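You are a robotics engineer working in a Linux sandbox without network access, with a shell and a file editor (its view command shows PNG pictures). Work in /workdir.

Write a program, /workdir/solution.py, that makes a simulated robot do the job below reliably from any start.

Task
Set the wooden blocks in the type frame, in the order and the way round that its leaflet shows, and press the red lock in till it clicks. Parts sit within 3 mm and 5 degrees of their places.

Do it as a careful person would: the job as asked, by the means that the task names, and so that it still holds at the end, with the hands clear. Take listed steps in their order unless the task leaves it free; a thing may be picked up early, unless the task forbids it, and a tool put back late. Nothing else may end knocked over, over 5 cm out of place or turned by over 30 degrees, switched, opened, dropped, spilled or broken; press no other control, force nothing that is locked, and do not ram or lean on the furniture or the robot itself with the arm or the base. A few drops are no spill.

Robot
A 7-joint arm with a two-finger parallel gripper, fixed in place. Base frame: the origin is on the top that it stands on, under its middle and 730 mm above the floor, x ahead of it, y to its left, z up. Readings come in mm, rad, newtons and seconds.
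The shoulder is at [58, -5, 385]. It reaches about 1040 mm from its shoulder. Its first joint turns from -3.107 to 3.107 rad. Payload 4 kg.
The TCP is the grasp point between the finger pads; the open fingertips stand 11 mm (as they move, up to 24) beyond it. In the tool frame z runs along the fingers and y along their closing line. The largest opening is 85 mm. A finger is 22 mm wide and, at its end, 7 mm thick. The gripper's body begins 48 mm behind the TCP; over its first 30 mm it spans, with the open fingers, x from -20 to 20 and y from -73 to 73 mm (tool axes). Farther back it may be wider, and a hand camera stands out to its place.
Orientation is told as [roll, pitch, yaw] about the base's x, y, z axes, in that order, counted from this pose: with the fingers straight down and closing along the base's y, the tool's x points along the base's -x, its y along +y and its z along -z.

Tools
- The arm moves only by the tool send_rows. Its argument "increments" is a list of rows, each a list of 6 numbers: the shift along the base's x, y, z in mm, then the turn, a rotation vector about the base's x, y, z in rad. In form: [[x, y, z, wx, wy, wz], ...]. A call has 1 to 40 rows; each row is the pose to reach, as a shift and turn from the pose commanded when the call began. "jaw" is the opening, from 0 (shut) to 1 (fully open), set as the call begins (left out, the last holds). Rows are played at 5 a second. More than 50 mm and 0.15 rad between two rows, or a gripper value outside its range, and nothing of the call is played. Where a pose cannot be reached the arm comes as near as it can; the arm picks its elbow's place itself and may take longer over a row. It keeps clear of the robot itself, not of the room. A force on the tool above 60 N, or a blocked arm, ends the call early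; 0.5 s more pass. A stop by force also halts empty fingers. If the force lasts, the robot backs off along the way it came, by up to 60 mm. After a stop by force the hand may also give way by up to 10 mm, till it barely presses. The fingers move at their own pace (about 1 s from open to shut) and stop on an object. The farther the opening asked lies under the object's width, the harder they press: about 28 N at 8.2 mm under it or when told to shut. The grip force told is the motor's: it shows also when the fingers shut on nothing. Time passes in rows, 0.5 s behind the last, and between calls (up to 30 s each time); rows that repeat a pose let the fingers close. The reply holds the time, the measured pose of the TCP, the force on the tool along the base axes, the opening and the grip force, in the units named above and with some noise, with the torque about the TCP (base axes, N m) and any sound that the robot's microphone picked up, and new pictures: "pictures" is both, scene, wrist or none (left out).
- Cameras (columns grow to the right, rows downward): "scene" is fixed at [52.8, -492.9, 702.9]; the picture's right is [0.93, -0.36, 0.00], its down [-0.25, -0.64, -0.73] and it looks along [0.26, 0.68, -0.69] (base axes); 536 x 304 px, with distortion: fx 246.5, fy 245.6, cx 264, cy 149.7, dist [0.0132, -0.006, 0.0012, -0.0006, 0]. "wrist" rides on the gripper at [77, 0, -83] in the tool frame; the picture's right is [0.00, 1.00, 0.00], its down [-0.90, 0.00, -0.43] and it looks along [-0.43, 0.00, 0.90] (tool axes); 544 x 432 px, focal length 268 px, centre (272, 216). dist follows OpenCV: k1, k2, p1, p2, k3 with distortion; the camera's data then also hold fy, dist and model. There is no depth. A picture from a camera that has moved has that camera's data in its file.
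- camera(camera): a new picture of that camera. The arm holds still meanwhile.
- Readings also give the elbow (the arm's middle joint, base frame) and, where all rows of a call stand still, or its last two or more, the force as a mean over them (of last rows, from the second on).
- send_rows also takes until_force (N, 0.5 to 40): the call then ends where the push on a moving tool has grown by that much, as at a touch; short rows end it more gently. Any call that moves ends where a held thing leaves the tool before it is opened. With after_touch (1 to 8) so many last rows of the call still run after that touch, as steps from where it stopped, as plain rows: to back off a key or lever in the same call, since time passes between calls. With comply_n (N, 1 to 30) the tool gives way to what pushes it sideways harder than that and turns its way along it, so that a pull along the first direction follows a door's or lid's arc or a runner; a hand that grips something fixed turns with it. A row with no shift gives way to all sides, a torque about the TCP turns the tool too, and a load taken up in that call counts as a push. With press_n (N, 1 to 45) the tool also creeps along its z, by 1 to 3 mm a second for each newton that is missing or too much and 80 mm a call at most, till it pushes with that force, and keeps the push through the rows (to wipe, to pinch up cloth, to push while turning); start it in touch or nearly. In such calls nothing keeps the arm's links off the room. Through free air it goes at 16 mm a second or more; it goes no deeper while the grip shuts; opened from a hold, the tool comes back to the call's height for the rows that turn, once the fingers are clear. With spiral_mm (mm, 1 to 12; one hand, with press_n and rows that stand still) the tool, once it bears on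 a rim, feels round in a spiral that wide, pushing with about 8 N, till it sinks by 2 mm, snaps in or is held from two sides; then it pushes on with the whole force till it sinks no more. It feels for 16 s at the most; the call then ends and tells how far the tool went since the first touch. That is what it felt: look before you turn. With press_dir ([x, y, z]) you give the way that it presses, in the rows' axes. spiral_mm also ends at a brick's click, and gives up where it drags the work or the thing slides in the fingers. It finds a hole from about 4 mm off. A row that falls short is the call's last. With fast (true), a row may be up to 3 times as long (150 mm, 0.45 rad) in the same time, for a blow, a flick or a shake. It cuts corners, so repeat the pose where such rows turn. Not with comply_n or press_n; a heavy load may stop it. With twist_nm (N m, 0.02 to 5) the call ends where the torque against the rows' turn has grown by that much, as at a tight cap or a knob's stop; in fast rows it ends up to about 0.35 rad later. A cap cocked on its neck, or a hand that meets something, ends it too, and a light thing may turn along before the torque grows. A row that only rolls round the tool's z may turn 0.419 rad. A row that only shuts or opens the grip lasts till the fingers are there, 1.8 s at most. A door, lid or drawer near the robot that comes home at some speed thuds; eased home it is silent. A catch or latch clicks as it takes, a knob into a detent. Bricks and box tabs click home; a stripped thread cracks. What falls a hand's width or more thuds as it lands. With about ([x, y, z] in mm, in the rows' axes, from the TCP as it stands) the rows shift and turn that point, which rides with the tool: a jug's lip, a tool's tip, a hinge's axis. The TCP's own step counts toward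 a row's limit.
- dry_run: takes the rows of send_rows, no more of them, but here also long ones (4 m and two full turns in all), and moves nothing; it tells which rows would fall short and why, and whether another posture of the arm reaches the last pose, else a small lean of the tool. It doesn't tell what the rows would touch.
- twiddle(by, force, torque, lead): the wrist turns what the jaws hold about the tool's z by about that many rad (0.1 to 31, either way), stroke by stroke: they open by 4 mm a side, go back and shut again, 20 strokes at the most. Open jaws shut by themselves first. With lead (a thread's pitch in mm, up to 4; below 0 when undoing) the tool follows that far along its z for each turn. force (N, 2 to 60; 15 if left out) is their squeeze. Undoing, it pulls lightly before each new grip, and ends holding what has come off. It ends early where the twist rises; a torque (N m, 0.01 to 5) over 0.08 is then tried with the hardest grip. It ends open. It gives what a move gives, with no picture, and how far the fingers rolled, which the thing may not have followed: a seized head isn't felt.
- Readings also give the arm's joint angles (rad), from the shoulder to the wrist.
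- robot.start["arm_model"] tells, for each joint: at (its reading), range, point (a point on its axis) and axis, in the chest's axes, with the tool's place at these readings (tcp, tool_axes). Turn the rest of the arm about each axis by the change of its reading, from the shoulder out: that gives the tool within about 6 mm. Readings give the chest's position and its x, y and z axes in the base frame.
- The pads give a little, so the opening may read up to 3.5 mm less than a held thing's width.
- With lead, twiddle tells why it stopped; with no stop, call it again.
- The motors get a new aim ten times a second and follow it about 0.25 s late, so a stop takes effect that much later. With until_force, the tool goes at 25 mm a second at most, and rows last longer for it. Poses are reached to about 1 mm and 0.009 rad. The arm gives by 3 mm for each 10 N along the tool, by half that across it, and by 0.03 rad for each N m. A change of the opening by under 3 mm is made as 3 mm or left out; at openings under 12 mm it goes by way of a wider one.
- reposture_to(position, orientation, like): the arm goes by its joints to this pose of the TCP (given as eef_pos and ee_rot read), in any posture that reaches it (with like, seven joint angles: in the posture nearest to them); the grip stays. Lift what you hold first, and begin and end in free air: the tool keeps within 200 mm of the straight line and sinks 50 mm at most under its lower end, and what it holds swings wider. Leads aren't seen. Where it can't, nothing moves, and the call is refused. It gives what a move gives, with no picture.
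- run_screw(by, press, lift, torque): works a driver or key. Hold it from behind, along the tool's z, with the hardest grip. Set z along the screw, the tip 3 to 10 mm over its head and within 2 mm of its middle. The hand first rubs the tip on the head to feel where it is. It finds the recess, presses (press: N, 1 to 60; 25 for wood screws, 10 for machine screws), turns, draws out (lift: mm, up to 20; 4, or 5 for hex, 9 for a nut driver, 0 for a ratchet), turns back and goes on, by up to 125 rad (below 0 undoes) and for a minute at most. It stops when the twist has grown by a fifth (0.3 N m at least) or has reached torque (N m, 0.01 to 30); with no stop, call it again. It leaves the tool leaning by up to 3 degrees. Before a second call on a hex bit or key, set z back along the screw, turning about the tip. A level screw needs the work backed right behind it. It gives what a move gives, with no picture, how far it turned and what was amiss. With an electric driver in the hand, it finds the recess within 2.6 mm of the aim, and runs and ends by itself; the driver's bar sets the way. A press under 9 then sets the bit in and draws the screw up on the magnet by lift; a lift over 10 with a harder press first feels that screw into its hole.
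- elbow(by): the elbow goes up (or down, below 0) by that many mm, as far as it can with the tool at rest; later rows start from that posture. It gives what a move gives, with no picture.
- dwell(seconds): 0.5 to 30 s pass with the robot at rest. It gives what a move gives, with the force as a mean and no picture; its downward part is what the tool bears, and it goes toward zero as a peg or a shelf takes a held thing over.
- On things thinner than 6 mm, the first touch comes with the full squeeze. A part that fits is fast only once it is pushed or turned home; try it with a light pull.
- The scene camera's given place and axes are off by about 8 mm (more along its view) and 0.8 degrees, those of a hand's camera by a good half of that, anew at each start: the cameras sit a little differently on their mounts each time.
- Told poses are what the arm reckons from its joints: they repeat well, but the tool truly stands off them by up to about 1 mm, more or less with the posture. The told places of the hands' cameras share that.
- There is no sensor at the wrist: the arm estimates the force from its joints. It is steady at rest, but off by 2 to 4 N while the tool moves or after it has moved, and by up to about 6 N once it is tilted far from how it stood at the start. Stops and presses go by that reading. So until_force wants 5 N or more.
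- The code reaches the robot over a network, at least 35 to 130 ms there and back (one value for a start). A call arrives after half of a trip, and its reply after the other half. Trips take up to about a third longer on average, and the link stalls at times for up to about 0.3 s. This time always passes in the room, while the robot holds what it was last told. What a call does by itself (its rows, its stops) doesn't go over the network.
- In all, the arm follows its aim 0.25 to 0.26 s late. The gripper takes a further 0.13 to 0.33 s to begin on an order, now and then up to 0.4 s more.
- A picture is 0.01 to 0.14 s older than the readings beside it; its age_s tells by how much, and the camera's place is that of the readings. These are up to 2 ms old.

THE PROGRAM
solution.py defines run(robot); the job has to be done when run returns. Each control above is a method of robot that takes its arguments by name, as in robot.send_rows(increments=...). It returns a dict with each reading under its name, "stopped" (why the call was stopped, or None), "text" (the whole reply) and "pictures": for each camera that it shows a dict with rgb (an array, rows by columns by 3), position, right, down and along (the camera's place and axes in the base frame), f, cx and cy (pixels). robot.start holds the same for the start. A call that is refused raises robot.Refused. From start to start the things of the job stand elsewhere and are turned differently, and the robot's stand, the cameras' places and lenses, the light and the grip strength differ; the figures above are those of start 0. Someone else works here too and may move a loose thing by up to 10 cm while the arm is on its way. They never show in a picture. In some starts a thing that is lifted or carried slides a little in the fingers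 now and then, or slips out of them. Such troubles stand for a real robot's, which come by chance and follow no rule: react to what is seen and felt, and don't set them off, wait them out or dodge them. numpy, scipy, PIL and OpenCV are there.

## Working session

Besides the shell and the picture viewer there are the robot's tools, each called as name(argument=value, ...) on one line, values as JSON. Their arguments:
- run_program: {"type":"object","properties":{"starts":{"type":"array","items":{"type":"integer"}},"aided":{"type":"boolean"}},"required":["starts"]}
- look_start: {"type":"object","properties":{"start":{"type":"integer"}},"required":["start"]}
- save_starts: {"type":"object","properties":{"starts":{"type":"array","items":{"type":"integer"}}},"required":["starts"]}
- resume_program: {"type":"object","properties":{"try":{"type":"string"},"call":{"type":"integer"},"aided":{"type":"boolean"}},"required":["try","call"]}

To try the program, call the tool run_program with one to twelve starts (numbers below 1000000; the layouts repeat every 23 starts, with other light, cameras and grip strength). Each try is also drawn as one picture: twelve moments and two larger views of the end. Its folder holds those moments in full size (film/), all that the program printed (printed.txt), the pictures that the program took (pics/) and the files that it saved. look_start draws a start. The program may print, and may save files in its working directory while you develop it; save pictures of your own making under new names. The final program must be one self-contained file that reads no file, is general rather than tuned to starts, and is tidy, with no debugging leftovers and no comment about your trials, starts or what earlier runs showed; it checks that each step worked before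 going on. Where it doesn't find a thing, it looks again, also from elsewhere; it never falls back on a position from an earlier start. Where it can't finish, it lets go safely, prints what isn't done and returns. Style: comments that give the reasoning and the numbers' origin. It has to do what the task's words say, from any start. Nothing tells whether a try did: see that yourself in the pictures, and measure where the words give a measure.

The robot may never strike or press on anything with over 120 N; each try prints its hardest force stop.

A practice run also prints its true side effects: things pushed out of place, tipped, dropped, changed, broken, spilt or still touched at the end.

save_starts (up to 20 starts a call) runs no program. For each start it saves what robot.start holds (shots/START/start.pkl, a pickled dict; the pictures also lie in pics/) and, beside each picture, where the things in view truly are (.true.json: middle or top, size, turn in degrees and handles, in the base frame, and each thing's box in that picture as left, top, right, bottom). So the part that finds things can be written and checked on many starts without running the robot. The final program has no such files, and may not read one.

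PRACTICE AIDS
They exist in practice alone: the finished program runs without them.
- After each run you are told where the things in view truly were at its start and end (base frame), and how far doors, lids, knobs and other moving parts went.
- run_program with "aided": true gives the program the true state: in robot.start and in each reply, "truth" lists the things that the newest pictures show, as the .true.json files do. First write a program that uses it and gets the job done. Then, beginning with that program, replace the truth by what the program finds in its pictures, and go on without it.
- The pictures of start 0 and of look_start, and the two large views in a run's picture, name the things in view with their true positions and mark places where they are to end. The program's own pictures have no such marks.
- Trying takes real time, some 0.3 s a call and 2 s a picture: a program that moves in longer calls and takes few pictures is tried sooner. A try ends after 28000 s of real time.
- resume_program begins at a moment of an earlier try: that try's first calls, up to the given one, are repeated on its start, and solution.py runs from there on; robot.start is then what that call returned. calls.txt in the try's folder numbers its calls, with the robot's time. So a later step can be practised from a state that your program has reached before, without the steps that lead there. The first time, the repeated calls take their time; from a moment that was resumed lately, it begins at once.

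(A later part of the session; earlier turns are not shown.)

```bash
cd /workdir && cat src/f_job.py
```

```text
# ---------------------------------------------------------------- looking

HIGH, LOW = 290.0, 170.0        # heights to look from; at the first the fingers clear the leaflet
# The stretch of bench on which the parts can lie, in the frame's axes.
CELLS = np.array([(x, y, BODY) for x in range(-380, 381, 40) for y in range(-220, 261, 40)], float)


class Stuck(Exception):
    """The job can't go on."""


class Scout:
    """Takes the hand camera about and keeps the room's record of where things are."""

    def __init__(self, robot, arm, room):
        self.robot, self.arm, self.room, self.parts = robot, arm, room, room.parts
        self.first_view, self.first_tool = arm.view(robot.start), arm.tool

    def look(self):
        view = self.arm.look()
        view.screens = self.room.screens
        return view

    def look_at(self, frame, points, weights, rolls, heights, across=(-200, -100, 0, 100, 200)):
        """Take a picture from where the most of these points show, near ones counting most."""
        arm, rated = self.arm, []
        sight = copy.copy(self.first_view)
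        sight.screens = self.room.screens
        for x, y, z, roll in itertools.product(range(-320, 321, 80), across, heights, rolls):
            tool = arm.from_polar([*arm.polar(frame @ pose((x, y, z)))[:3], roll, 0, 0])
            if arm.reaches(tool) and self.room.clearance(tool, hand_points(85)) > 15:
                sight.pose = tool @ inverse(self.first_tool) @ self.first_view.pose
                # A point counts in full up to 1.3 times the camera's height away.
                near = 1.3 * sight.eye[2] / np.linalg.norm(points - sight.eye, axis=1)
                worth = weights * np.minimum(1, near ** 3) * sight.shows(points)
                rated.append((worth.sum() / np.sqrt(z), tool))
        for _, tool in sorted(rated, key=lambda r: -r[0]):
            if self.room.go(tool, 85):
                return self.look()
        raise Stuck("there is no free place to look from")

    def survey(self):
        """Find the frame, the leaflet and the parts, and calibrate the camera on them."""
        arm = self.arm
        pictures = [View(self.robot.start["pictures"]["scene"]), self.first_view]
        start = arm.here()
        # Out to where the arm is clear of its mast at the looking height.
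        arm.follow(arm.sweep([start, np.r_[start[0], max(start[1], 470), HIGH, start[3:]]], 30))
        for _ in range(3):
            guess = max(map(spot_frame, pictures), key=lambda s: s[0])[1]
            # The guess may be half a turn out, so both sides count alike.
            cells, views = apply(guess, CELLS - 20 * Y), []
            weights = np.exp(-np.sum(((CELLS - 20 * Y) / (400, 220, np.inf)) ** 2, axis=1))
            for roll in np.copysign(1, arm.here()[3]) * np.array([1.7, 0, -1.7]):
                views.append(self.look_at(guess, cells, weights, [roll], [HIGH], range(-100, 101, 50)))
                weights[views[-1].shows(cells)] *= 0.6
            if self.take_stock(views, guess):
                break
            pictures = views + [View(self.robot.camera(camera="scene")["pictures"]["scene"])]
        else:
            raise Stuck("the type frame was not found")
        # Two nearer views from opposite sides pin down the camera's height and the frame.
        frame = self.room.frame
        points = np.array([apply(frame, (x, 0, RIM)) for x in (-150, -75, 0, 75, 150)]
                          + [T[:3, 3] for T in self.parts.values()])
        weights = np.r_[np.full(5, 3.0), np.ones(len(self.parts))]
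        for roll in np.copysign(1, arm.here()[3]) * np.array([1.7, -1.7]):
            views.append(self.look_at(frame, points, weights, [roll], [LOW]))
        self.fit_all(views, frame, (2, 1.5, 1.5))

    def take_stock(self, views, guess):
        """Make out the bench in the first views.  False if the frame isn't where it was guessed."""
        def plausible(point):
            return np.all(np.abs(apply(inverse(guess), point)[:2]) < (385, 280))

        parts = seek(views, PARTS, {}, plausible)
        # Till the camera is calibrated the views disagree by some 15 mm, so each is matched
        # alone.  The blocks serve for that, as their edges are far stronger than the frame's.
        alone = {}
        for view, (part, T) in itertools.product(views, parts.items()):
            match = rematch(view, part, T, 16, {})
            if match and match[0] > MATCHED:
                alone[view, part] = fit_pose([view], part, match[1], (3, 3, 3, 0.01, 0.01, 0.1),
                                             reaches=(2, 2))[0]
        if len(alone) < 6:
            return False
        self.arm.mount, parts, _ = calibrate(views, parts, self.arm.mount, (2, 2), alone)
        frame, support = fit_pose(views, FrameShape, snap(views, FrameShape, guess, 30, 30),
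                                  on_bench(3, 0.02), reaches=(2, 1.5))
        right, left = (brass_at(views, apply(frame, (x, 0, PIN_TOP - 2))) for x in (PIN_X, -PIN_X))
        note('stock', len(parts), len(alone), support, right, left)
        if support < 0.6 or abs(right - left) < 0.15:
            return False
        frame = frame @ pose(turn=np.pi * (left > right) * Z)
        self.room.furnish(frame, find_leaflet(views, frame))
        # What was taken for a part may have been one of the leaflet's drawings.
        for view in views:
            view.screens = self.room.screens
        for part, T in parts.items():
            scores = [m[0] for m in (rematch(v, part, T, 4, parts) for v in views) if m]
            if scores and np.mean(scores) > MATCHED:
                self.parts[part] = T
        self.parts.update(seek(views, self.missing(), self.parts, self.plausible))
        self.fit_all(views, frame, (2, 1.5))
        return True

    def fit_all(self, views, frame, reaches):
        self.arm.mount, poses, support = calibrate(views, {**self.parts, FrameShape: frame},
                                                   self.arm.mount, reaches)
        self.room.furnish(poses.pop(FrameShape), self.room.leaflet)
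        self.parts.update(poses)
        note('fit_all', support, self.arm.mount[:3, 3], turn_of(self.arm.mount) * 1e3, self.room.frame[:2, 3], np.degrees(yaw_of(self.room.frame)), [p.name for p in self.missing()])

    def plausible(self, point):
        """Whether a point lies on this job's stretch of the bench, short of the things beside it."""
        x, y, _ = apply(inverse(self.room.frame), point)
        return -250 < y < 330 and abs(x) < (395 if abs(y) < 140 else 460)

    def missing(self):
        return [part for part in PARTS if part not in self.parts]

    def blockers(self, part):
        """What may hide a part's edges: the frame's rim and the other parts."""
        return FrameShape.boxes(self.room.frame)[:4] + [
            p.box(T) for p, T in self.parts.items() if p is not part]

    def fit(self, view, part, T):
        """A part's pose by its edges, and the share of them that fit."""
        blockers, fits = self.blockers(part), []
        # The lock is nearly square across, so each of its long sides is tried as the upper one.
        for k in range(4 if part is LOCK and not self.room.at_slot(part, T) else 1):
            U = T @ pose(turn=k * np.pi / 2 * Y)
            if levelled(part, U) is None:
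                U, support = fit_pose([view], part, U, (3, 3, 1, 0.03, 0.03, 0.1), blockers)
            # One picture tells height poorly, so a part that seems to lie flat is taken to lie flat.
            if levelled(part, U) is not None:
                U, support = fit_pose([view], part, levelled(part, U), on_bench(3, 0.1), blockers)
            fits.append((U, support * hole_agrees(view, part, U, blockers)))
        T, support = max(fits, key=lambda f: f[1] + 0.1 * (f is fits[0]))
        note('fit', part.name, ['%.2f' % f[1] for f in fits], T[:3, 3], np.degrees(yaw_of(T)), np.degrees(tilt_of(T)), apply(inverse(self.room.frame @ slot(part)), T[:3, 3]) if self.room.at_slot(part, T) else '')
        return T, support

    def update(self, view):
        """Bring the record up to date with a picture taken with the hand empty."""
        room = self.room
        for part, T in list(self.parts.items()):
            if np.linalg.norm(T[:3, 3] - view.eye) > 300 or not in_sight(view, part, T, self.parts):
                continue
            # In the row a part has no silhouette of its own, and its edges alone vouch for it.
            score, T = (1, T) if room.in_row(part) else rematch(view, part, T, 8, self.parts)
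            T, support = self.fit(view, part, T)
            if support < 0.55 or score < MATCHED and support < 0.8:
                note('   FORGET', part.name, score, support)
                del self.parts[part]
            else:
                room.enter(part, T)
        for part, T in seek([view], self.missing(), self.parts, self.plausible).items():
            T, support = self.fit(view, part, T)
            # One that seems to lie partly inside something else in truth leans on it.
            if support > 0.75 and room.clearance(T, part.body * (1, 1, 0.6)) > -2:
                note('   FOUND', part.name)
                room.enter(part, T)
        for part in room.seated.intersection(self.missing()):
            place = room.frame @ slot(part)
            if in_sight(view, part, place, self.parts) and view.share(
                    apply(place, (0, 22, BODY / 2)), part.colour) > 0.5:
                T, support = self.fit(view, part, place)
                if support > 0.75:
                    note('   FOUND in row', part.name)
                    room.enter(part, T)

    def recognise(self, view, part):
        """Make sure from near which part lies upright where this one is believed, and which way round."""
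        T = self.parts.pop(part)
        rated = [(rematch(view, p, T @ pose(turn=k * np.pi * Z), 8, self.parts), p) for p in PARTS
                 for k in range(2 - p.either_way) if not self.room.in_row(p)]
        rated = sorted((r for r in rated if r[0] and r[0][0] > MATCHED), key=lambda r: -r[0][0])
        note('recognise', [(p.name, round(m[0], 2)) for m, p in rated[:3]])
        if rated and (rated[0][1] is not part or gap(rated[0][0][1], T)[1] > 1):
            (_, T), part = rated[0]
            note('   MISTAKEN', part.name)
            T = self.fit(view, part, T)[0]
        self.parts[part] = T

    def examine(self, point):
        """Look from three sides at a patch that no known part explains: one may have fallen there."""
        around = point + CUBE * (35, 35, 10)
        views = [self.look_at(self.room.frame, around, 1, [roll], [LOW], range(-240, 241, 60))
                 for roll in np.copysign(1, self.arm.here()[3]) * np.array([2.0, 0, -2.0])]
        sought = self.missing()
        for view in views:
            self.update(view)
        # What a single picture made of the patch is now put to the test of all three.
        for part in sought:
            if part in self.parts and not self.room.in_row(part) and np.linalg.norm(
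                    self.parts[part][:3, 3] - point) < 30:
                del self.parts[part]
        views = [view for view in views if view.shows(around).mean() > 0.6]
        # The row is not blanked out, as the part may lie on top of it.
        loose = {p: T for p, T in self.parts.items() if not self.room.in_row(p)}
        if len(views) > 1 and self.missing():
            (merit, T), part = max(((seek_fallen(views, p, point, loose, self.blockers(p)), p)
                                    for p in self.missing()), key=lambda r: r[0][0])
            note('EXAMINE', point, len(views), part.name, merit, T[:3, 3], T[2, :3], part.lowest(T))
            if merit > 0.35:
                self.room.enter(part, T if levelled(part, T) is None else levelled(part, T))

    def search(self, part, near):
        """Look over the bench, first round a point, till the part is found or one that may cover it."""
        room, examined = self.room, []
        cells = apply(room.frame, CELLS)
        weights = 1 + 20 * np.exp(-(np.linalg.norm(cells - near, axis=1) / 130) ** 2)
        weights *= np.min([thing.distance(cells) for thing in room.fixed], axis=0) > 0
        for look in range(10):
            view = self.look_at(room.frame, cells, weights, (-2, -1, 0, 1, 2), (LOW, HIGH))
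            self.update(view)
            strays = [b[0] for b in blobs(view, without(view, self.parts)) if self.plausible(b[0])]
            # On top of the row a part makes no patch of its own.
            if look == 3:
                strays += [T[:3, 3] for p, T in self.parts.items() if room.in_row(p)]
            for point in sorted(strays, key=lambda p: np.linalg.norm(p - near)):
                if part not in self.parts and sum(np.linalg.norm(point - p) < 30 for p in examined) < 2:
                    examined.append(point)
                    self.examine(point)
            if part in self.parts or room.in_the_way():
                return
            weights[view.shows(cells)] *= 0.05
        raise Stuck(f"the {part.name} was not found")


# ---------------------------------------------------------------- the job

class Job:
    def __init__(self, robot):
        self.arm = Arm(robot)
        self.room = Room(self.arm)
        self.scout = Scout(robot, self.arm, self.room)
        self.parts = self.room.parts
        self.last_seen = {}                     # where to begin a search for each part
        self.held = None                        # the grip, while a part is in the hand
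        self.locked = False

    def holding(self):
        """Whether the part is still in the fingers; if it isn't, note where it was lost."""
        # The pads give up to 3.5 mm; on nothing the fingers shut by the full 10 asked.
        if self.held and not -5 < self.arm.opening - self.held.span < 2:
            note('LOST', self.held.part.name)
            self.last_seen[self.held.part] = (self.arm.tool @ self.held.G)[:3, 3] * (1, 1, 0)
            self.let_go(8)
        return self.held is not None

    def let_go(self, spare):
        """Open the fingers and lift them off."""
        arm, grip = self.arm, self.held
        self.held = None
        arm.grip(grip.span + spare)
        arm.straight(raised(arm.aim, grip.part, grip.G))

    def take(self, grip):
        """Pick a part up.  False if it wasn't where it was believed to be, or didn't come."""
        arm, room, part = self.arm, self.room, grip.part
        believed = self.parts[part]
        note('TAKE', part.name, 'axis', grip.axis, 'cost %.1f' % grip.cost, grip.opening, grip.G[:3, 3])
        if not room.go(raised(believed @ inverse(grip.G), part, grip.G), grip.opening):
            return False
        view = self.scout.look()
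        self.scout.update(view)
        if part in self.parts and tilt_of(self.parts[part]) < 0.01 and not room.on_frame(part):
            self.scout.recognise(view, part)
        if part not in self.parts or np.any(np.greater(gap(self.parts[part], believed), (6, 0.1))):
            return False
        tool = self.parts[part] @ inverse(grip.G)
        if room.lane(tool, grip, grip.opening) < 0.5:
            return False
        top = raised(tool, part, grip.G)
        arm.straight(blend(top, tool, 0.4))
        if not arm.feel(tool, 3, 8):
            arm.straight(top)
            return False
        self.held = grip
        room.seated.discard(part)
        arm.grip(grip.span - 10)
        # The fingers have centred the part between them.
        grip.G = shifted(grip.G, (apply(inverse(arm.tool), self.parts.pop(part)[:3, 3])
                                  - grip.G[:3, 3]) * (1, 0, 1))
        if self.holding():
            arm.straight(raised(arm.aim, part, grip.G), step=12)
        return self.holding()

    def carry(self, place):
        """Bring the held part over a pose.  False if it is lost or the way is barred."""
        grip = self.held
        arrived = self.room.travel(raised(place @ inverse(grip.G), grip.part, grip.G), grip.load())
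        return self.holding() and arrived

    def check_grip(self, view):
        """Measure how the held part sits in the fingers.  False if the picture doesn't tell.

        One picture tells height and pitch to a millimetre and two degrees only, less well than
        the bench did at the pick.  So they are changed only if the edges then fit clearly better.
        """
        grip, tool = self.held, self.arm.tool
        best = (tool @ grip.G, -1)
        for slides, spread in (([0], (2, 2, 0.05, 1e-3, 1e-3, 1e-3)),
                               (range(0, 19, 3), (2, 2, 2, 1e-3, 1e-3, 1e-3)),
                               (range(0, 19, 3), (4, 4, 3, 0.2, 0.2, 0.03))):
            if best[1] < 0.7:
                fits = [fit_pose([view], grip.part, shifted(tool @ grip.G, -s * Z), spread) for s in slides]
                best = max(best, *fits, key=lambda f: f[1] + 0.15 * (f is best))
        note('in hand %.2f' % best[1], (best[0] - tool @ grip.G)[:3, 3], turn_of(best[0] @ inverse(tool @ grip.G)) * 1e3)
        if best[1] < 0.55:
            return False
        # A part can't climb toward the palm; if it seems to, its distance is misjudged.
        G, eye = inverse(tool) @ best[0], apply(inverse(tool), view.eye)
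        climbed = max(0, grip.G[2, 3] - G[2, 3])
        grip.G = shifted(G, (G[:3, 3] - eye) * climbed / (G[2, 3] - eye[2]))
        return True

    def set_down(self):
        """Leave the held part on the bench, where it is better to take."""
        arm, grip = self.arm, self.held
        place = self.room.way_down(grip, arm.tool @ grip.G, [UPRIGHT, *ON_EDGE, FACE_DOWN])
        if place is None:
            raise Stuck(f"there is no place to set the {grip.part.name} down")
        note('SET DOWN', grip.part.name, place[:3, 3], place[2, :3])
        if self.carry(place):
            self.check_grip(self.scout.look())
            arm.feel(shifted(place @ inverse(grip.G), -3 * Z), 2.5, 6)
            if self.holding():
                self.parts[grip.part] = place
                self.let_go(14)

    def set_in(self, place):
        """Lower the held part into the channel and slide it to its place, if it will go."""
        arm, room, grip = self.arm, self.room, self.held
        part, turn = grip.part, inverse(room.frame @ slot(grip.part)) @ place
        if not self.carry(room.frame @ pose(ENTRY * X) @ slot(part) @ turn):
            return
        view = self.scout.look()
        if not self.check_grip(view) or room.way_in(grip) is None:
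            return
        # The frame is fitted in the same picture as the part, so the errors of arm and camera cancel.
        blockers = [p.box(T) for p, T in self.parts.items()] + [part.box(arm.tool @ grip.G)]
        frame, support = fit_pose([view], FrameShape, room.frame, (0.3, 1, 0.01, 1e-4, 1e-4, 0.005),
                                  blockers, (3, 2, 1.5), room.frame)
        note('frame %.2f' % support, (inverse(room.frame) @ frame)[:3, 3], turn_of(inverse(room.frame) @ frame) * 1e3)
        frame = frame if support > 0.5 else room.frame

        def at(along, across, up):
            """The tool pose that holds the part so far from its slot."""
            return frame @ pose((along, across, up)) @ slot(part) @ turn @ inverse(grip.G)

        def where():
            return apply(inverse(frame @ slot(part)), (arm.tool @ grip.G)[:3, 3])

        # Whatever stops the part lower than this lies under the rim, so it has entered.
        entered = RIM - FLOOR - 2.5
        above = (PIN_TOP if part is LOCK else RIM) - FLOOR + 3
        arm.feel(at(ENTRY, 0, above), 4, 8)
        if part is LOCK and self.holding() and where()[2] < above + 1.5:
            # The lock nudges the row out of its way, and then seeks the pin with its hole.
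            arm.feel(at(0, 0, above), 1.5, 8)
            arm.feel(at(0, 0, 0), 1.5, 6)
            note('down', where())
            if self.holding() and where()[2] > entered:
                arm.spiral(3, 9)
                note('spiral', where())
        elif part is not LOCK:
            # The channel is 1 mm wider than the blocks, so steps of 0.7 can't miss it.
            for across in (0, 0.7, -0.7, 1.4, -1.4):
                if self.holding() and entered < where()[2] < above + 1.5:
                    arm.follow([at(ENTRY, across, above)])
                    arm.feel(at(ENTRY, across, -2), 1.5, 6)
                    note('down', across, where())
            if self.holding() and where()[2] < entered:
                arm.feel(at(0, where()[1], where()[2] + 0.7), 1.5, 8)
                note('slid', where())
        if self.holding() and where()[2] < entered:
            self.parts[part] = room.frame @ slot(part)
            room.seated.add(part)
            self.let_go(8)
            if part is LOCK:
                self.press_lock()
            self.scout.update(self.scout.look())
        elif self.holding():
            arm.straight(raised(arm.aim, part, grip.G), step=12)

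    def press_lock(self):
        """Press the lock home with the shut fingertips."""
        arm = self.arm
        arm.grip(0)
        tips = apply(arm.aim, [(x, 0, tip_reach(0)) for x in np.linspace(-FINGER, FINGER, 9)])
        tip = tips[tips[:, 2] < tips[:, 2].min() + 1].mean(axis=0)
        # 1.5 mm toward the frame's end, so that the fingers can't bear on the last block.
        home = shifted(arm.aim, apply(self.room.frame @ slot(LOCK), (1.5, 0, BODY / 2)) - tip)
        # It clicks at about 17 N, under which the arm gives by 5 mm.
        for force in (30, 40):
            arm.straight(shifted(home, 12 * Z), step=12)
            arm.feel(shifted(home, -14 * Z), 1, force)
            note('pressed', arm.tool[2, 3] - home[2, 3], arm.reply.get('heard'))
            self.locked = "snap" in arm.reply["text"] or arm.tool[2, 3] < home[2, 3] + 0.8
            if self.locked:
                break
        arm.straight(shifted(home, 30 * Z), step=12)
        arm.grip(LENGTH + 14)

    def advance(self):
        """Do the next thing that brings the part that is due nearer to its place."""
        room = self.room
        part = room.in_the_way() or room.due()
        if part not in self.parts:
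            return self.scout.search(part, self.last_seen.get(part, room.frame[:3, 3]))
        grip = room.plan(part)
        # A part that is hemmed in is freed by moving a neighbour.
        for other in room.neighbours(part):
            grip = grip or room.plan(other)
        if grip is None:
            raise Stuck(f"the fingers can't get at the {part.name}")
        if not self.take(grip):
            return
        for _ in range(2):
            place = room.way_in(grip) if self.held and grip.part is room.due() else None
            if place is not None:
                self.set_in(place)
        for _ in range(3):
            if self.holding():
                self.set_down()
        if self.holding():
            raise Stuck(f"there is no free way for the {grip.part.name}")

    def work(self):
        self.scout.survey()
        for _ in range(80):
            self.last_seen.update({part: T[:3, 3] for part, T in self.parts.items()})
            self.advance()
            if self.locked:
                return
        raise Stuck("too many attempts failed")

    def withdraw(self):
        """Set down what is still held, by feel, and lift the hand clear."""
        arm = self.arm
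        if self.holding():
            arm.feel(shifted(arm.aim, -(self.held.part.lowest(arm.aim @ self.held.G) + 3) * Z), 2.5, 6)
            self.let_go(8)
        if arm.aim[2, 3] < 100:
            self.room.go(shifted(arm.aim, 50 * Z), 85)


def run(robot):
    job = Job(robot)
    try:
        job.work()
    except (Stuck, robot.Refused) as why:
        loose = [part.name for part in BLOCKS if not job.room.in_row(part)]
        print(f"Not done: {why}.  The lock is not pressed in; blocks not set: {', '.join(loose) or 'none'}.")
    job.withdraw()
```

```bash
cd /workdir && cat src/e_plan.py
```

```text
# ---------------------------------------------------------------- planning

CARRY = 42.0        # height of a carried part's underside: 10 over the row, and no far fall
ENTRY = 6.0         # a part goes down this far right of its place, then slides up to it
# The robot's own stand, measured in its pictures, with 8 mm to spare: foot, plate, column, mast.
STAND = [Post(0, 0, 124, 76), Box(np.eye(4), (-130, -143, 60), (128, 223, 109)),
         Post(60, 0, 60, 440), Post(-70, 130, 50, 1200)]


def slot(part):
    """A part's place in the frame's axes.

    The row has 2.8 mm of slack.  The blocks use half of it, so that the lock goes in freely.
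    """
    i = PARTS.index(part)
    x = -INNER[0] + sum(p.width + 0.15 for p in PARTS[:i]) + 0.3 + part.width / 2
    return pose((PIN_X if part is LOCK else x, 0, FLOOR + BODY / 2))


def raised(tool, part, G):
    """The tool pose above this one at which a part, sitting at G in the hand, is at carrying height."""
    return shifted(tool, max(20.0, CARRY - part.lowest(tool @ G)) * Z)


class Grip:
    """How the fingers take a part: G is the part's pose in the tool's axes."""

    def __init__(self, part, G, spare=14, cost=0.0):
        self.part, self.G, self.cost = part, G, cost
        self.axis = int(np.abs(G[1, :3]).argmax())
        self.span = int(2 * part.half[self.axis])
        self.opening = self.span + spare

    def height(self, way):
        """How far the hand stays off the bench when it sets the part down this way up."""
        tool = resting(self.part, (0, 0), 0, way) @ inverse(self.G)
        return apply(tool, hand_points(self.span))[:, 2].min()

    def load(self):
        """Points of the shut hand and of the part in it."""
        return np.vstack([hand_points(self.span), apply(self.G, self.part.body)])


def grips(part, T, axes, leans, shifts, depths, spares):
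    """Ways to take a part that lies at T between two of its faces, the plainest first."""
    found = []
    for axis, sign, lean, depth in itertools.product(axes, (1, -1), leans, depths):
        closing = sign * T[:3, axis]
        if abs(closing[2]) > 0.6:
            continue
        down = unit(closing * closing[2] - Z)
        square = pose(T[:3, 3])
        square[:3, :3] = np.c_[np.cross(closing, down), closing, down]
        tip = tip_reach(2 * part.half[axis] - 2)
        pad = loft(2, (-10, 10, 0, 0, tip - 1), (-10, 10, 0, 0, tip - 31))      # 4 square mm a point
        leaning = apply(pose(turn=-lean * Y), pad)
        # The pad's lowest corner goes to that depth below the part's middle, and the patch
        # where it touches the part is centred on it.
        sink = depth - leaning[:, 2].max() - np.cos(lean) - abs(np.sin(lean))
        touching = leaning[:, 2] + sink > -np.abs(down @ T[:3, :3]) @ part.half
        for shift, spare in itertools.product(shifts, spares) if touching.any() else ():
            G = inverse(square @ pose((shift - leaning[touching, 0].mean(), 0, sink), -lean * Y)) @ T
            area = 4 * np.all(np.abs(apply(inverse(G), pad)) < part.half, axis=1).sum()
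            # The hand's lean when it sets the part down, upright or else on an edge.
            later = abs(np.arccos(np.clip(-G[2, 2], -1, 1)) - np.pi / 2 * (T[2, 2] < -0.7))
            cost = (20 * max(abs(lean), later) + 0.5 * abs(shift) + 0.6 * (14 - spare)
                    - 0.3 * depth + 0.1 * max(0, 180 - area))
            if area > 70:
                found.append(Grip(part, G, spare, cost))
    return sorted(found, key=lambda g: g.cost)


def row_grips(part, T):
    """Grips with which the part can go into the channel.

    They take it by its ends and stop 1 mm above its middle: that is 1.5 above the rim.
    A part that lies aslant in the frame may leave room only for a shallower grip.
    """
    return grips(part, T, (1,), np.arange(-0.36, 0.4, 0.12), (0, -2.5, 2.5, -5, 5, -9, 9), (-1, -4), (14, 8))


class Room:
    """What is known of the bench, and the search for ways through it."""

    def __init__(self, arm):
        self.arm = arm
        self.frame, self.leaflet = None, None
        self.fixed, self.screens = list(STAND), []
        self.parts = {}                         # the pose of each part whose place is known
        self.seated = set()                     # those that the hand has set in the channel

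    def furnish(self, frame, leaflet):
        self.frame, self.leaflet, self.screens = frame, leaflet, [Leaflet.box(leaflet)]
        # Beside the job's 80 cm of bench lie other jobs' low things, and their leaflets behind.
        self.fixed = STAND + FrameShape.boxes(frame) + self.screens + [
            Box(frame, (-900, 430, 0), (900, 600, 900)),
            Box(frame, (400, -130, 0), (500, 130, 28)), Box(frame, (500, -240, 0), (900, 430, 45)),
            Box(frame, (-900, -240, 0), (-420, 430, 45)),
            Box(frame, (460, 160, 0), (900, 430, 270)), Box(frame, (-900, 160, 0), (-460, 430, 270))]

    def at_slot(self, part, T):
        """Whether a pose is the part's place, by the task's 3 mm and 5 degrees.

        Along the row 4 mm will do, as each part pushes the one before it home.
        """
        off = inverse(self.frame @ slot(part)) @ T
        return np.all(np.abs(off[:3, 3]) < (4, 3, 3)) and any(
            gap(off, pose(turn=k * np.pi * Z))[1] < np.radians(5) for k in range(1 + part.either_way))

    def in_row(self, part):
        return part in self.seated and part in self.parts and self.at_slot(part, self.parts[part])

    def due(self):
        return next((p for p in BLOCKS if not self.in_row(p)), LOCK)

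    def on_frame(self, part):
        return np.all(np.abs(apply(inverse(self.frame), self.parts[part][:3, 3])[:2]) < np.add(OUTER, 5))

    def enter(self, part, T):
        """Record a part's pose.  In the row, the channel tells it better than a picture."""
        self.parts[part] = self.frame @ slot(part) if part in self.seated and self.at_slot(part, T) else T

    def in_the_way(self):
        """A later part that has to leave the frame before the due one can go in, else None."""
        due = self.due()
        later = [p for p in PARTS[PARTS.index(due) + 1:] if p in self.parts and self.on_frame(p)]
        # While the part is merely out of sight, those that stand in their places stay.
        return max((p for p in later if due in self.parts or not self.in_row(p)), default=None,
                   key=lambda p: (round(self.parts[p][2, 3]), PARTS.index(p)))

    def neighbours(self, part):
        """The loose parts within the hand's width of a part, the nearest first."""
        apart = {p: gap(T, self.parts[part])[0] for p, T in self.parts.items()}
        return sorted((p for p in apart if 0 < apart[p] < 90 and not self.in_row(p)), key=apart.get)

    def clearance(self, tool, points, but=None):
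        """The least distance of points, given in the tool's axes, from anything."""
        points = apply(tool, points)
        things = self.fixed + [p.box(T) for p, T in self.parts.items() if p is not but]
        return min(points[:, 2].min(), *(thing.distance(points).min() for thing in things))

    def lane(self, tool, grip, opening):
        """The least clearance of the hand, shut and open, on its way down to a part and back."""
        top = raised(tool, grip.part, grip.G)
        if not (self.arm.reaches(tool) and self.arm.reaches(top)):
            return -np.inf
        least = np.inf
        for share, width in ((0, opening), (0, grip.span), (0.3, opening), (1, opening)):
            least = min(least, self.clearance(blend(tool, top, share), hand_points(width), grip.part))
            if least < 0:
                break
        return least

    def takes(self, candidates, T):
        """Those of the grips that the hand can reach at a part's pose, the best first."""
        rated = []
        for grip in candidates:
            tool = T @ inverse(grip.G)
            room = self.lane(tool, grip, grip.opening)
            if room > 1.0:
                cost = grip.cost + 3 * max(0, 4 - room) + 2 * max(0, abs(self.arm.polar(tool)[3]) - 1.8)
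                rated.append((cost, grip))
            # No grip further down the list can beat one that is cheaper than its bare cost.
            while rated and min(c for c, _ in rated) <= grip.cost + 1e-6:
                rated.sort(key=lambda r: r[0])
                yield rated.pop(0)[1]
        yield from (grip for _, grip in sorted(rated, key=lambda r: r[0]))

    def way_in(self, grip):
        """The part's pose in its slot if this grip can set it there, else None."""
        place = self.frame @ slot(grip.part)
        ways = [place @ pose(turn=k * np.pi * Z) for k in range(1 + grip.part.either_way)]
        ways = [T for T in ways if grip.axis == 1
                and self.lane(T @ inverse(grip.G), grip, grip.span + 8) > 0.4]
        return min(ways, key=lambda T: abs(self.arm.polar(T @ inverse(grip.G))[3]), default=None)

    def way_down(self, grip, near, ways):
        """A pose on the bench, one of these ways up, at which this grip can leave the part, else None."""
        part = grip.part
        spots = apply(self.frame, [(x, y, 0) for x in range(-320, 321, 20) for y in range(-180, 181, 20)])
        things = self.fixed + [p.box(T) for p, T in self.parts.items() if p is not part]
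        room = np.min([thing.distance(spots + 5 * Z) for thing in things], axis=0)
        radius = np.linalg.norm((spots - self.arm.shoulder)[:, :2], axis=1)
        spots = spots[(room > 55) & (radius > 280) & (radius < 620)]
        spots = spots[np.argsort(np.linalg.norm(spots - near[:3, 3], axis=1))][:120:4]
        ways = [way for way in ways if grip.height(way) > 1]
        for way, spot, turn in itertools.product(ways, spots, (0, 1, -1, 2, -2, 3, -3, 4)):
            T = resting(part, spot[:2], yaw_of(self.frame) + turn * np.pi / 4, way)
            if self.lane(T @ inverse(grip.G), grip, grip.span + 14) > min(3, grip.height(way) - 0.5) and (
                    way is not UPRIGHT or part is not self.due() or self.straight_in(part, T)):
                return T
        return None

    def straight_in(self, part, T):
        """A grip that takes the part from this pose into the row, else None."""
        return next((g for g in self.takes(row_grips(part, T), T) if self.way_in(g) is not None), None)

    def plan(self, part):
        """The grip to take a part with: one that leads into the row, else one to set it down afresh."""
        T = self.parts[part]
        grip = self.straight_in(part, T) if part is self.due() and T[2, 2] > 0.7 else None
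        if grip:
            return grip
        leans = np.arange(-1.2 if T[2, 2] < 0.7 else -0.75, 0.8, 0.15)
        candidates = grips(part, T, (0, 1), leans, (0, -4, 4, -8, 8, -12, 12, -18, 18),
                           (7, 4, -1, -5, -12), (14, 7))
        # A part that lies on its face needs two quarter turns, with a new grip between them.
        # One that can't be turned where it lies is first brought into the open.
        for ways in ([UPRIGHT], ON_EDGE, [FACE_DOWN])[:2 - round(T[2, 2])]:
            able = (g for g in candidates if max(map(g.height, ways)) > 3)
            grip = next((g for g in self.takes(able, T) if self.way_down(g, T, ways) is not None), None)
            if grip:
                return grip
        return None

    def route(self, goal, points):
        """Rows to the goal that keep these points of the hand clear of things, or None."""
        arm = self.arm
        start, end = arm.here(), arm.polar(goal)
        # Where the hand begins or ends in a tight spot, no more than that can be asked on the way.
        room = min(8.0, *(self.clearance(T, points) - 1 for T in (arm.aim, goal)))
        slack = min(0.01, arm.slack(arm.aim) - 0.01)
        # If the direct way is barred, go by a point at which the wrist does its turning.
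        low, high = sorted((start[0], end[0]))
        top = max(start[2], end[2])
        hubs = np.array(list(itertools.product(np.arange(low - 0.4, high + 0.41, 0.2),
                                               range(250, 651, 80), {top, top + 50, max(top, 310)})))
        points_at = np.array([arm.from_polar(np.r_[hub, 0, 0, 0])[:3, 3] for hub in hubs])
        length = sum(np.linalg.norm(points_at - T[:3, 3], axis=1) for T in (arm.aim, goal))
        detours = [[]] + [[np.r_[hub, start[3:]], np.r_[hub, end[3:]]]
                          for hub in hubs[np.argsort(length + 2 * hubs[:, 2])]]
        for detour in detours:
            poses = arm.sweep([start, *detour, end], 30)
            if all(arm.slack(T) > slack and self.clearance(T, points) > room for T in poses):
                return poses
        return None

    def unwind(self, points, **options):
        """Turn the wrist back to its plain posture.

        That swings the hand by up to 200 mm, the least where it is nearly in line with the
        forearm: low and close to the base.  There, a spot far from the leaflet is taken.
        """
        arm = self.arm
        roll = np.clip(arm.here()[3] - arm.joints[6], -2, 2)    # the last joint near its middle
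        # Farther left than 1.2 rad, the elbow would meet the mast.
        spots = [arm.from_polar([bearing, 280, 140, roll, 0, 0]) for bearing in np.linspace(-1.5, 1.2, 10)]

        def cost(T):
            return gap(T, arm.aim)[0] / 10 - min(200, self.screens[0].distance(apply(T, points)).min())

        for spot in sorted(filter(arm.reaches, spots), key=cost)[:3]:
            poses = self.route(spot, points)
            if poses is not None and arm.follow(poses, **options) and arm.reposture():
                note('UNWOUND', arm.joints)
                return

    def travel(self, goal, points, **options):
        """Go there with these points of the hand clear of things.  True if the hand arrives."""
        if self.screens and self.arm.wound(goal):
            self.unwind(points, **options)
        poses = self.route(goal, points)
        return poses is not None and self.arm.follow(poses, **options)

    def go(self, goal, opening):
        """Take the empty hand there, opening it on the way."""
        return self.travel(goal, hand_points(opening), jaw=opening / 85)
```

```bash
cd /workdir && cat src/d_arm.py && cat src/a_model.py
```

```text
# ---------------------------------------------------------------- the arm

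DOWN = np.diag([1.0, -1.0, -1.0, 1.0])          # fingers down, camera toward +x
TOLD_ZERO = np.diag([-1.0, 1.0, -1.0])          # the tool's axes at roll, pitch and yaw 0


class Arm:
    """Moves the tool and keeps the readings."""

    def __init__(self, robot):
        self.robot = robot
        self.read(robot.start)
        self.aim = self.tool.copy()             # the commanded pose, from which rows count
        self.mount = np.eye(4)
        # The camera's told place and the tool's differ by a steady shift of a millimetre or so.
        self.offset = robot.start["pictures"]["wrist"]["position"] - apply(self.tool, CAMERA)
        model = robot.start["arm_model"]
        joints = np.array(model["point"]) + robot.start["chest position"]
        self.shoulder = np.append(joints[0, :2], joints[1, 2])
        self.upper, self.fore = np.linalg.norm(np.diff(joints[[1, 3, 5]], axis=0), axis=1)
        self.hand = np.linalg.norm(np.subtract(model["tcp"], model["point"][5]))
        self.bend_limit, self.wrist_limit = model["range"][3][1], model["range"][5][1]

    def read(self, reply):
        self.reply = reply
        self.tool = pose(reply["eef_pos"])
        self.tool[:3, :3] = Rotation.from_euler("xyz", reply["ee_rot"]).as_matrix() @ TOLD_ZERO
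        self.opening, self.joints = reply["width"], reply["joint angles"]

    def look(self):
        """A new picture of the hand camera."""
        return self.view(self.robot.camera(camera="wrist"))

    def view(self, reply):
        picture = dict(reply["pictures"]["wrist"])
        picture["position"] = picture["position"] - self.offset
        return View(picture, self.mount, self.tool, self.opening)

    def follow(self, poses, **options):
        """Play the poses as rows.  True if the last was reached with nothing in the way."""
        for first in range(0, len(poses), 40):
            part = poses[first:first + 40]
            rows = [[*(T[:3, 3] - self.aim[:3, 3]), *turn_of(T @ inverse(self.aim))] for T in part]
            self.read(self.robot.send_rows(increments=np.array(rows).tolist(), **options))
            if self.reply["stopped"] or "out of reach" in self.reply["text"]:
                self.aim = self.tool.copy()
                return False
            # Readings scatter by half a millimetre round the commanded pose; leaning a
            # little toward them removes what a stop has left wrong in the belief.
            self.aim = blend(part[-1], self.tool, 0.25)
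        return True

    def straight(self, goal, step=30.0, **options):
        """Go there along a line, by step mm a row (five rows a second)."""
        distance, angle = gap(self.aim, goal)
        n = int(max(distance / step, angle / 0.1)) + 1
        return self.follow([blend(self.aim, goal, (i + 1) / n) for i in range(n)], **options)

    def feel(self, goal, step, force):
        """Go there in short steps, but stop at a touch of that force.  True if nothing was met."""
        self.aim = blend(self.aim, self.tool, 0.5)
        return self.straight(goal, step, until_force=force)

    def spiral(self, radius, force):
        """Bear down and feel round for a hole."""
        self.follow([self.aim] * 5, press_n=force, press_dir=[0, 0, -1], spiral_mm=radius)
        self.aim = self.tool.copy()

    def grip(self, opening):
        """Open or shut the fingers; the single row lasts till they are there."""
        self.follow([self.aim], jaw=float(np.clip(opening / 85, 0, 1)))

    def polar(self, T):
        """A tool pose as bearing, radius and height about the first joint, roll and tilt.

        The roll is the camera's heading counted from outward, close to the last joint's angle.
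        """
        x, y = T[:2, 3] - self.shoulder[:2]
        upright = T @ DOWN
        tilt = unit(np.cross(Z, upright[:3, 2])) * tilt_of(upright)
        heading = yaw_of(pose(turn=-tilt) @ upright)
        bearing = np.arctan2(y, x)
        return np.array([bearing, np.hypot(x, y), T[2, 3], wrap(heading - bearing),
                         *apply(pose(turn=-heading * Z), tilt)[:2]])

    def from_polar(self, p):
        point = self.shoulder[:2] + p[1] * np.array([np.cos(p[0]), np.sin(p[0])])
        return flat(*point, p[2], p[0] + p[3]) @ pose(turn=(p[4], p[5], 0)) @ DOWN

    def here(self):
        """The polar form of the present pose, with the roll on the side where the wrist is."""
        p = self.polar(self.aim)
        if abs(p[3]) > 2.6 and p[3] * self.joints[6] < 0:
            p[3] -= np.sign(p[3]) * 2 * np.pi
        return p

    def sweep(self, stations, step):
        """Rows through polar stations: they go round the base and never across the wrist's stop."""
        poses = []
        for a, b in zip(stations, stations[1:]):
            d = b - a
            length = np.linalg.norm((d[0] * max(a[1], b[1]), d[1], d[2]))
            n = int(max(length / step, np.linalg.norm((d[0] + d[3], d[4], d[5])) / 0.13)) + 1
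            poses += [self.from_polar(a + d * (i + 1) / n) for i in range(n)]
        return poses

    def wound(self, goal):
        """Whether the wrist has turned over, so that its last joint would run out on the way there.

        It can do so where the hand passes through the line of the forearm.
        """
        off = self.joints[6] - self.here()[3]
        return abs(off) > 1.3 and abs(self.polar(goal)[3] + off) > 2.7

    def reposture(self):
        """Keep the tool's pose, but go by joints to the plain posture, with the arm in one plane."""
        bearing, _, _, roll, _, _ = self.here()
        try:
            self.read(self.robot.reposture_to(position=self.reply["eef_pos"],
                                              orientation=self.reply["ee_rot"],
                                              like=[bearing, 0.5, 0, 2.4, 0, 0.25, roll]))
        except self.robot.Refused:
            return False
        self.aim = self.tool.copy()
        return True

    def slack(self, T):
        """How far the joints stay from their stops at this tool pose, in rad."""
        way = T[:3, 3] - self.hand * T[:3, 2] - self.shoulder
        d = np.linalg.norm(way)
        bend = np.arccos(np.clip((d * d - self.upper ** 2 - self.fore ** 2)
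                                 / (2 * self.upper * self.fore), -1, 1))
        sag = np.arctan2(self.upper * np.sin(bend), self.fore + self.upper * np.cos(bend))
        forearm = apply(pose(turn=sag * unit(np.cross(Z, way))), unit(way))
        wrist = np.arccos(np.clip(forearm @ T[:3, 2], -1, 1))
        # Near full stretch (a bend under 0.3) the arm has little say over its tool.
        slack = min(self.bend_limit - bend, bend - 0.3, self.wrist_limit - wrist)
        # The robot's mast stands behind its left shoulder: the farther the arm turns that way,
        # the more the upper arm has to lean forward to keep the elbow off the mast's head.
        lean = np.arccos(way[2] / d) - (bend - sag)
        return min(slack, lean - np.clip(0.5 * np.arctan2(way[1], way[0]) - 0.08, 0, 0.45))

    def reaches(self, T):
        # Beyond a roll of 2.5 the arm swings its elbow far out to spare the last joint.
        return self.slack(T) > 0.03 and abs(self.polar(T)[3]) < 2.5


def blend(A, B, share):
    """The pose that share of the way from A to B."""
    T = pose(turn=share * turn_of(B @ inverse(A))) @ A
    T[:3, 3] = A[:3, 3] + share * (B[:3, 3] - A[:3, 3])
    return T

"""Set the wood type in its frame as the leaflet shows, and press the red lock home.

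The leaflet reads "set mirror-wise, from the left": drop, T, N, I, R, P, leaf, all
upright when the frame's brass pin is on the right, and last the lock, onto the pin.

The program finds the frame, calibrates the hand camera on it, and then takes part
after part: look, grip by the two ends, measure how it sits in the fingers, lower it
into the channel by feel, slide it up to its neighbour, look again.  A part that can't
go straight in (out of the wrist's range, hemmed in, tumbled) is first set down afresh.

Lengths are mm, angles rad, forces N.  A pose is a 4 x 4 matrix in the base frame.
"""
import copy
import functools
import itertools

import cv2
import numpy as np
from scipy.spatial.transform import Rotation

# ---------------------------------------------------------------- poses

X, Y, Z = np.eye(3)


def pose(shift=(0, 0, 0), turn=(0, 0, 0)):
    """The pose with this shift and this rotation vector."""
    T = np.eye(4)
    T[:3, :3] = cv2.Rodrigues(np.array(turn, float))[0]
    T[:3, 3] = shift
    return T


def flat(x, y, z, yaw):
    return pose((x, y, z), (0, 0, yaw))


def inverse(T):
    out = np.eye(4)
    out[:3, :3] = T[:3, :3].T
    out[:3, 3] = -T[:3, 3] @ T[:3, :3]
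    return out


def apply(T, points):
    return np.asarray(points, float) @ T[:3, :3].T + T[:3, 3]


def shifted(T, by):
    out = T.copy()
    out[:3, 3] += by
    return out


def turned(T, by):
    """The pose turned about its own origin by a rotation vector in base axes."""
    out = pose(turn=by) @ T
    out[:3, 3] = T[:3, 3]
    return out


def turn_of(T):
    return Rotation.from_matrix(T[:3, :3]).as_rotvec()


def yaw_of(T):
    return np.arctan2(T[1, 0], T[0, 0])


def tilt_of(T):
    return np.arccos(np.clip(T[2, 2], -1, 1))


def wrap(angle):
    return (angle + np.pi) % (2 * np.pi) - np.pi


def gap(A, B):
    """Distance and angle between two poses."""
    return np.linalg.norm(A[:3, 3] - B[:3, 3]), np.linalg.norm(turn_of(inverse(A) @ B))


def unit(v):
    return v / (np.linalg.norm(v, axis=-1, keepdims=True) + 1e-12)


CUBE = np.array(list(itertools.product((-1, 1), repeat=3)), float)


def loft(spacing, a, b):
    """Points filling the solid between two rectangles, each (x from, to, y from, to, z)."""
    a, b, points = np.array(a, float), np.array(b, float), []

    def between(low, high):
        return np.linspace(low, high, int(np.ceil(abs(high - low) / spacing)) + 1)

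    for z in between(a[4], b[4]):
        x0, x1, y0, y1, _ = a + (b - a) * (z - a[4]) / (b[4] - a[4])
        points += itertools.product(between(x0, x1), between(y0, y1), [z])
    return np.array(points)


class Box:
    """A cuboid between two corners given in the axes of a pose."""

    def __init__(self, T, low, high):
        self.into = inverse(T @ pose(np.add(low, high) / 2))
        self.half = np.subtract(high, low) / 2

    def distance(self, points):
        """Signed distance of points from the surface, below 0 inside."""
        x, y, z = d = np.abs(self.into[:3, :3] @ points.T + self.into[:3, 3:]) - self.half[:, None]
        return np.sqrt((np.maximum(d, 0) ** 2).sum(0)) + np.minimum(np.maximum(np.maximum(x, y), z), 0)

    def hides(self, eye, points):
        """Which points lie behind the box, seen from the eye (slab test)."""
        start = apply(self.into, eye)
        way = apply(self.into, points) - start + 1e-9
        a, b = (-self.half - start) / way, (self.half - start) / way
        enter, leave = np.minimum(a, b).max(1), np.maximum(a, b).min(1)
        return (enter < leave) & (enter < 0.99) & (leave > 0)


class Post:
    """An upright cylinder on the bench."""

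    def __init__(self, x, y, radius, top):
        self.x, self.y, self.radius, self.top = x, y, radius, top

    def distance(self, points):
        return np.maximum(np.hypot(points[:, 0] - self.x, points[:, 1] - self.y) - self.radius,
                          points[:, 2] - self.top)


# ---------------------------------------------------------------- the things of the job
# Sizes are those of the things themselves: outlines measured in calibrated hand-camera
# pictures, heights by touch.  A part's origin is its middle; x runs along the row
# toward the pin, y toward the top of the letter, z out of the printing face.

LENGTH, BODY, RELIEF = 50.0, 21.0, 2.3
NEUTRAL, WOOD, RUDDY, UNKNOWN = range(4)        # colour classes; ruddy is pink or red


def arc(x, y, radius, start, end, n=7):
    a = np.radians(np.linspace(start, end, n))
    return list(zip(x + radius * np.cos(a), y + radius * np.sin(a)))


def along_outline(outline, spacing):
    """Points on a closed polygon's sides, clear of its corners, and the sides' directions."""
    points, ways = [], []
    for a, b in zip(outline, np.roll(outline, -1, axis=0)):
        n = max(1, int(np.linalg.norm(b - a) / spacing))
        points += [a + (b - a) * (i + 1) / (n + 1) for i in range(n)]
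        ways += [unit(b - a)] * n
    return np.array(points), np.array(ways)


class Part:
    """A block or the lock.  The glyph is its outline (anticlockwise), then any hole (clockwise)."""

    def __init__(self, name, width, glyph=(), ink=UNKNOWN, colour=WOOD, either_way=False, bevel=0.1):
        self.name, self.width, self.ink, self.colour = name, width, ink, colour
        self.either_way = either_way            # the same after half a turn
        self.bevel = bevel                      # its rounded edges show this far inside its size
        self.half = np.array([width, LENGTH, BODY]) / 2
        self.corners = CUBE * self.half
        w, l, h = self.half
        self.body = loft(12, (-w, w, -l, l, -h), (-w, w, -l, l, h))
        self.glyph = [np.c_[g, np.full(len(g), BODY / 2)] for g in glyph]

    def box(self, T):
        return Box(T, -self.half, self.half + (RELIEF if self.glyph else 0) * Z)

    def lowest(self, T):
        """The height of its lowest point at a pose."""
        return apply(T, np.vstack([self.corners, *(g + RELIEF * Z for g in self.glyph)]))[:, 2].min()

    def edges(self, eye):
        """The edges seen from the eye: points, directions, and the brighter side if it is known."""
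        points, ways, brighter = [], [], []
        steps = np.linspace(-0.8, 0.8, 11)[:, None]
        for axis, s, t in itertools.product(range(3), (-1, 1), (-1, 1)):
            way, a, b = np.roll(np.eye(3), -axis, axis=0) * [[1], [s], [t]]
            middle = (a + b) * (self.half - self.bevel)
            low, high = sorted(unit(eye - middle) @ n for n in (a, b))
            # A face seen at a grazing angle has two edges too close to tell apart.
            if high > 0.15 and not 0 < low < 0.15:
                points.append(middle + steps * way * self.half)
                ways.append(np.tile(way, (len(steps), 1)))
                brighter.append(np.zeros((len(steps), 3)))
        if unit(eye)[2] > 0.3:
            for outline in self.glyph:
                p, w = along_outline(outline, 3.0)
                # The relief's walls are inked: where they show, the ink ends at their foot.
                p[np.sum(np.cross(w, Z) * (eye - p), axis=1) < 0, 2] += RELIEF
                points.append(p)
                ways.append(w)
                brighter.append(np.cross(w, Z))
        return np.vstack(points), np.vstack(ways), np.vstack(brighter)


BLOCKS = [
    Part("drop", 27, [[(0, 19)] + arc(0, -8, 9.6, 159, 381, 10)], ink=RUDDY),
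    Part("T", 31, [[(13, 20), (-13, 20), (-13, 12.5), (-3.75, 12.5), (-3.75, -20), (3.75, -20),
                    (3.75, 12.5), (13, 12.5)]]),
    Part("N", 40, [[(17.5, 20), (10.3, 20), (-10, -7.2), (-10, 20), (-17.5, 20), (-17.5, -20),
                    (-10.3, -20), (10, 7.2), (10, -20), (17.5, -20)]], either_way=True),
    Part("I", 19, [[(3.75, 20), (-3.75, 20), (-3.75, -20), (3.75, -20)]], either_way=True),
    Part("R", 37, [[(16, 20)] + arc(-3.5, 7.5, 12.5, 90, 264)
                   + [(-15.2, -20), (-7.2, -20), (2.8, -5), (8.5, -5), (8.5, -20), (16, -20)],
                   [(8.5, 2.5)] + arc(-3.5, 7.5, 5, 270, 90, 5) + [(8.5, 12.5)]]),
    Part("P", 34, [[(14.5, 20)] + arc(-2, 7.5, 12.5, 90, 270) + [(7, -5), (7, -20), (14.5, -20)],
                   [(7, 2.5)] + arc(-2, 7.5, 5, 270, 90, 5) + [(7, 12.5)]]),
    Part("leaf", 44, [[(-10.5, 17.6), (-12.4, 10.5), (-11.9, 4.3), (-9.3, -2), (-4.6, -7),
                       (1, -10.5), (6.3, -11.6), (10.8, -19.3), (12.8, -17.7), (8.4, -9.5),
                       (9.4, -2.6), (8.3, 3.7), (5.4, 9.3), (0.4, 14.3), (-5.3, 17.1)]], ink=RUDDY),
]
LOCK = Part("lock", 24, colour=RUDDY, either_way=True, bevel=0.3)
PARTS = BLOCKS + [LOCK]

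# The frame: origin on the bench under its middle, x toward the pin, y toward the leaflet.
FLOOR, RIM = 8.0, 18.0                          # heights of the channel's floor and of its rim
INNER, OUTER, PLATE = (129.4, 25.5), (141.4, 37.5), (163.4, 43.5)       # half sizes
PIN_X, PIN_TOP = 117.0, 21.0


class FrameShape:
    """The frame's edges, with the way the brightness steps across each."""

    @staticmethod
    def edges(eye):
        points, ways, brighter = [], [], []
        for (a, b), facing in ((INNER, -1), (OUTER, 1)):
            p, w = along_outline(np.array([(a, b, RIM), (-a, b, RIM), (-a, -b, RIM), (a, -b, RIM)]),
                                 4.0)
            normal = np.cross(w, Z) * facing
            slant = np.sum(unit(eye - p) * normal, axis=1)
            # The rim's top is darker than the plate, and its walls are darker still.  A wall
            # under 1.5 pixels wide (of 268 to the radian) is lost in the blur.
            wide = slant * (RIM - FLOOR) / np.linalg.norm(eye - p, axis=1) > 1.5 / 268
            for chosen, drop, sign in ((slant < 0, 0, 1), (wide, 0, -1), (wide, RIM - FLOOR, 1)):
                points.append(p[chosen] - drop * Z)
                ways.append(w[chosen])
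                brighter.append(normal[chosen] * sign)
        return np.vstack(points), np.vstack(ways), np.vstack(brighter)

    @staticmethod
    def boxes(T):
        (a, b), (c, d) = INNER, OUTER
        return [Box(T, (-c, b, 0), (c, d, RIM)), Box(T, (-c, -d, 0), (c, -b, RIM)),
                Box(T, (a, -d, 0), (c, d, RIM)), Box(T, (-c, -d, 0), (-a, d, RIM)),
                Box(T, (-PLATE[0], -PLATE[1], 0), (*PLATE, FLOOR))]


class Leaflet:
    """A 420 x 297 sheet on a stand.  Origin in the middle of its foot, y the way it leans."""

    SLOPE = pose(turn=np.radians(63) * X)

    @classmethod
    def edges(cls, eye):
        p, w = along_outline(np.array([(210, 0, 0), (210, 297, 0), (-210, 297, 0), (-210, 0, 0.0)]), 8)
        return apply(cls.SLOPE, p), apply(cls.SLOPE, w), apply(cls.SLOPE, np.cross(Z, w))

    @classmethod
    def box(cls, T):
        """The sheet and the stand behind it, 2 mm larger for the fit's error."""
        return Box(T @ cls.SLOPE, (-212, -2, -175), (212, 299, 2))


# ---------------------------------------------------------------- the hand

FINGER = 11.0                                   # half a finger's width
CAMERA = np.array([77.0, 0.0, -83.0])


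def tip_reach(opening):
    """How far the fingertips stand beyond the TCP: they swing on an arc (felt on the bench)."""
    return np.interp(opening, (0, 17, 34, 51, 68, 85), (24.0, 24.3, 23.1, 21.0, 17.0, 11.0))


def finger_pieces(opening):
    """The convex pieces of both fingers, as points in tool axes."""
    h, tip = opening / 2, tip_reach(opening)
    knuckle = (-20, 20, 5, max(h + 31, 68), -52)
    pieces = [loft(5.5, (-FINGER, FINGER, h, h + 7.5, tip), (-FINGER, FINGER, h, h + 7.5, tip - 39)),
              loft(8, (-7.5, 7.5, h + 7, h + 12, tip - 6), (-8, 8, h + 7, h + 19, tip - 36)),
              loft(14, (-19, 19, h - 3, h + 22, tip - 38), knuckle),
              loft(20, knuckle, (-20, 20, 0, 73, -78))]
    return pieces + [p * (1, -1, 1) for p in pieces]


@functools.lru_cache(maxsize=None)
def hand_points(opening):
    """The fingers, the palm, the wrist up to its bend, and the camera."""
    return np.vstack(finger_pieces(opening) + [
        loft(25, (-38, 38, -45, 45, -78), (-45, 45, -45, 45, -160)),
        loft(45, (-45, 45, -45, 45, -160), (-50, 50, -60, 60, -330)),
        loft(20, (55, 100, -48, 48, -72), (40, 100, -48, 48, -115))])
```

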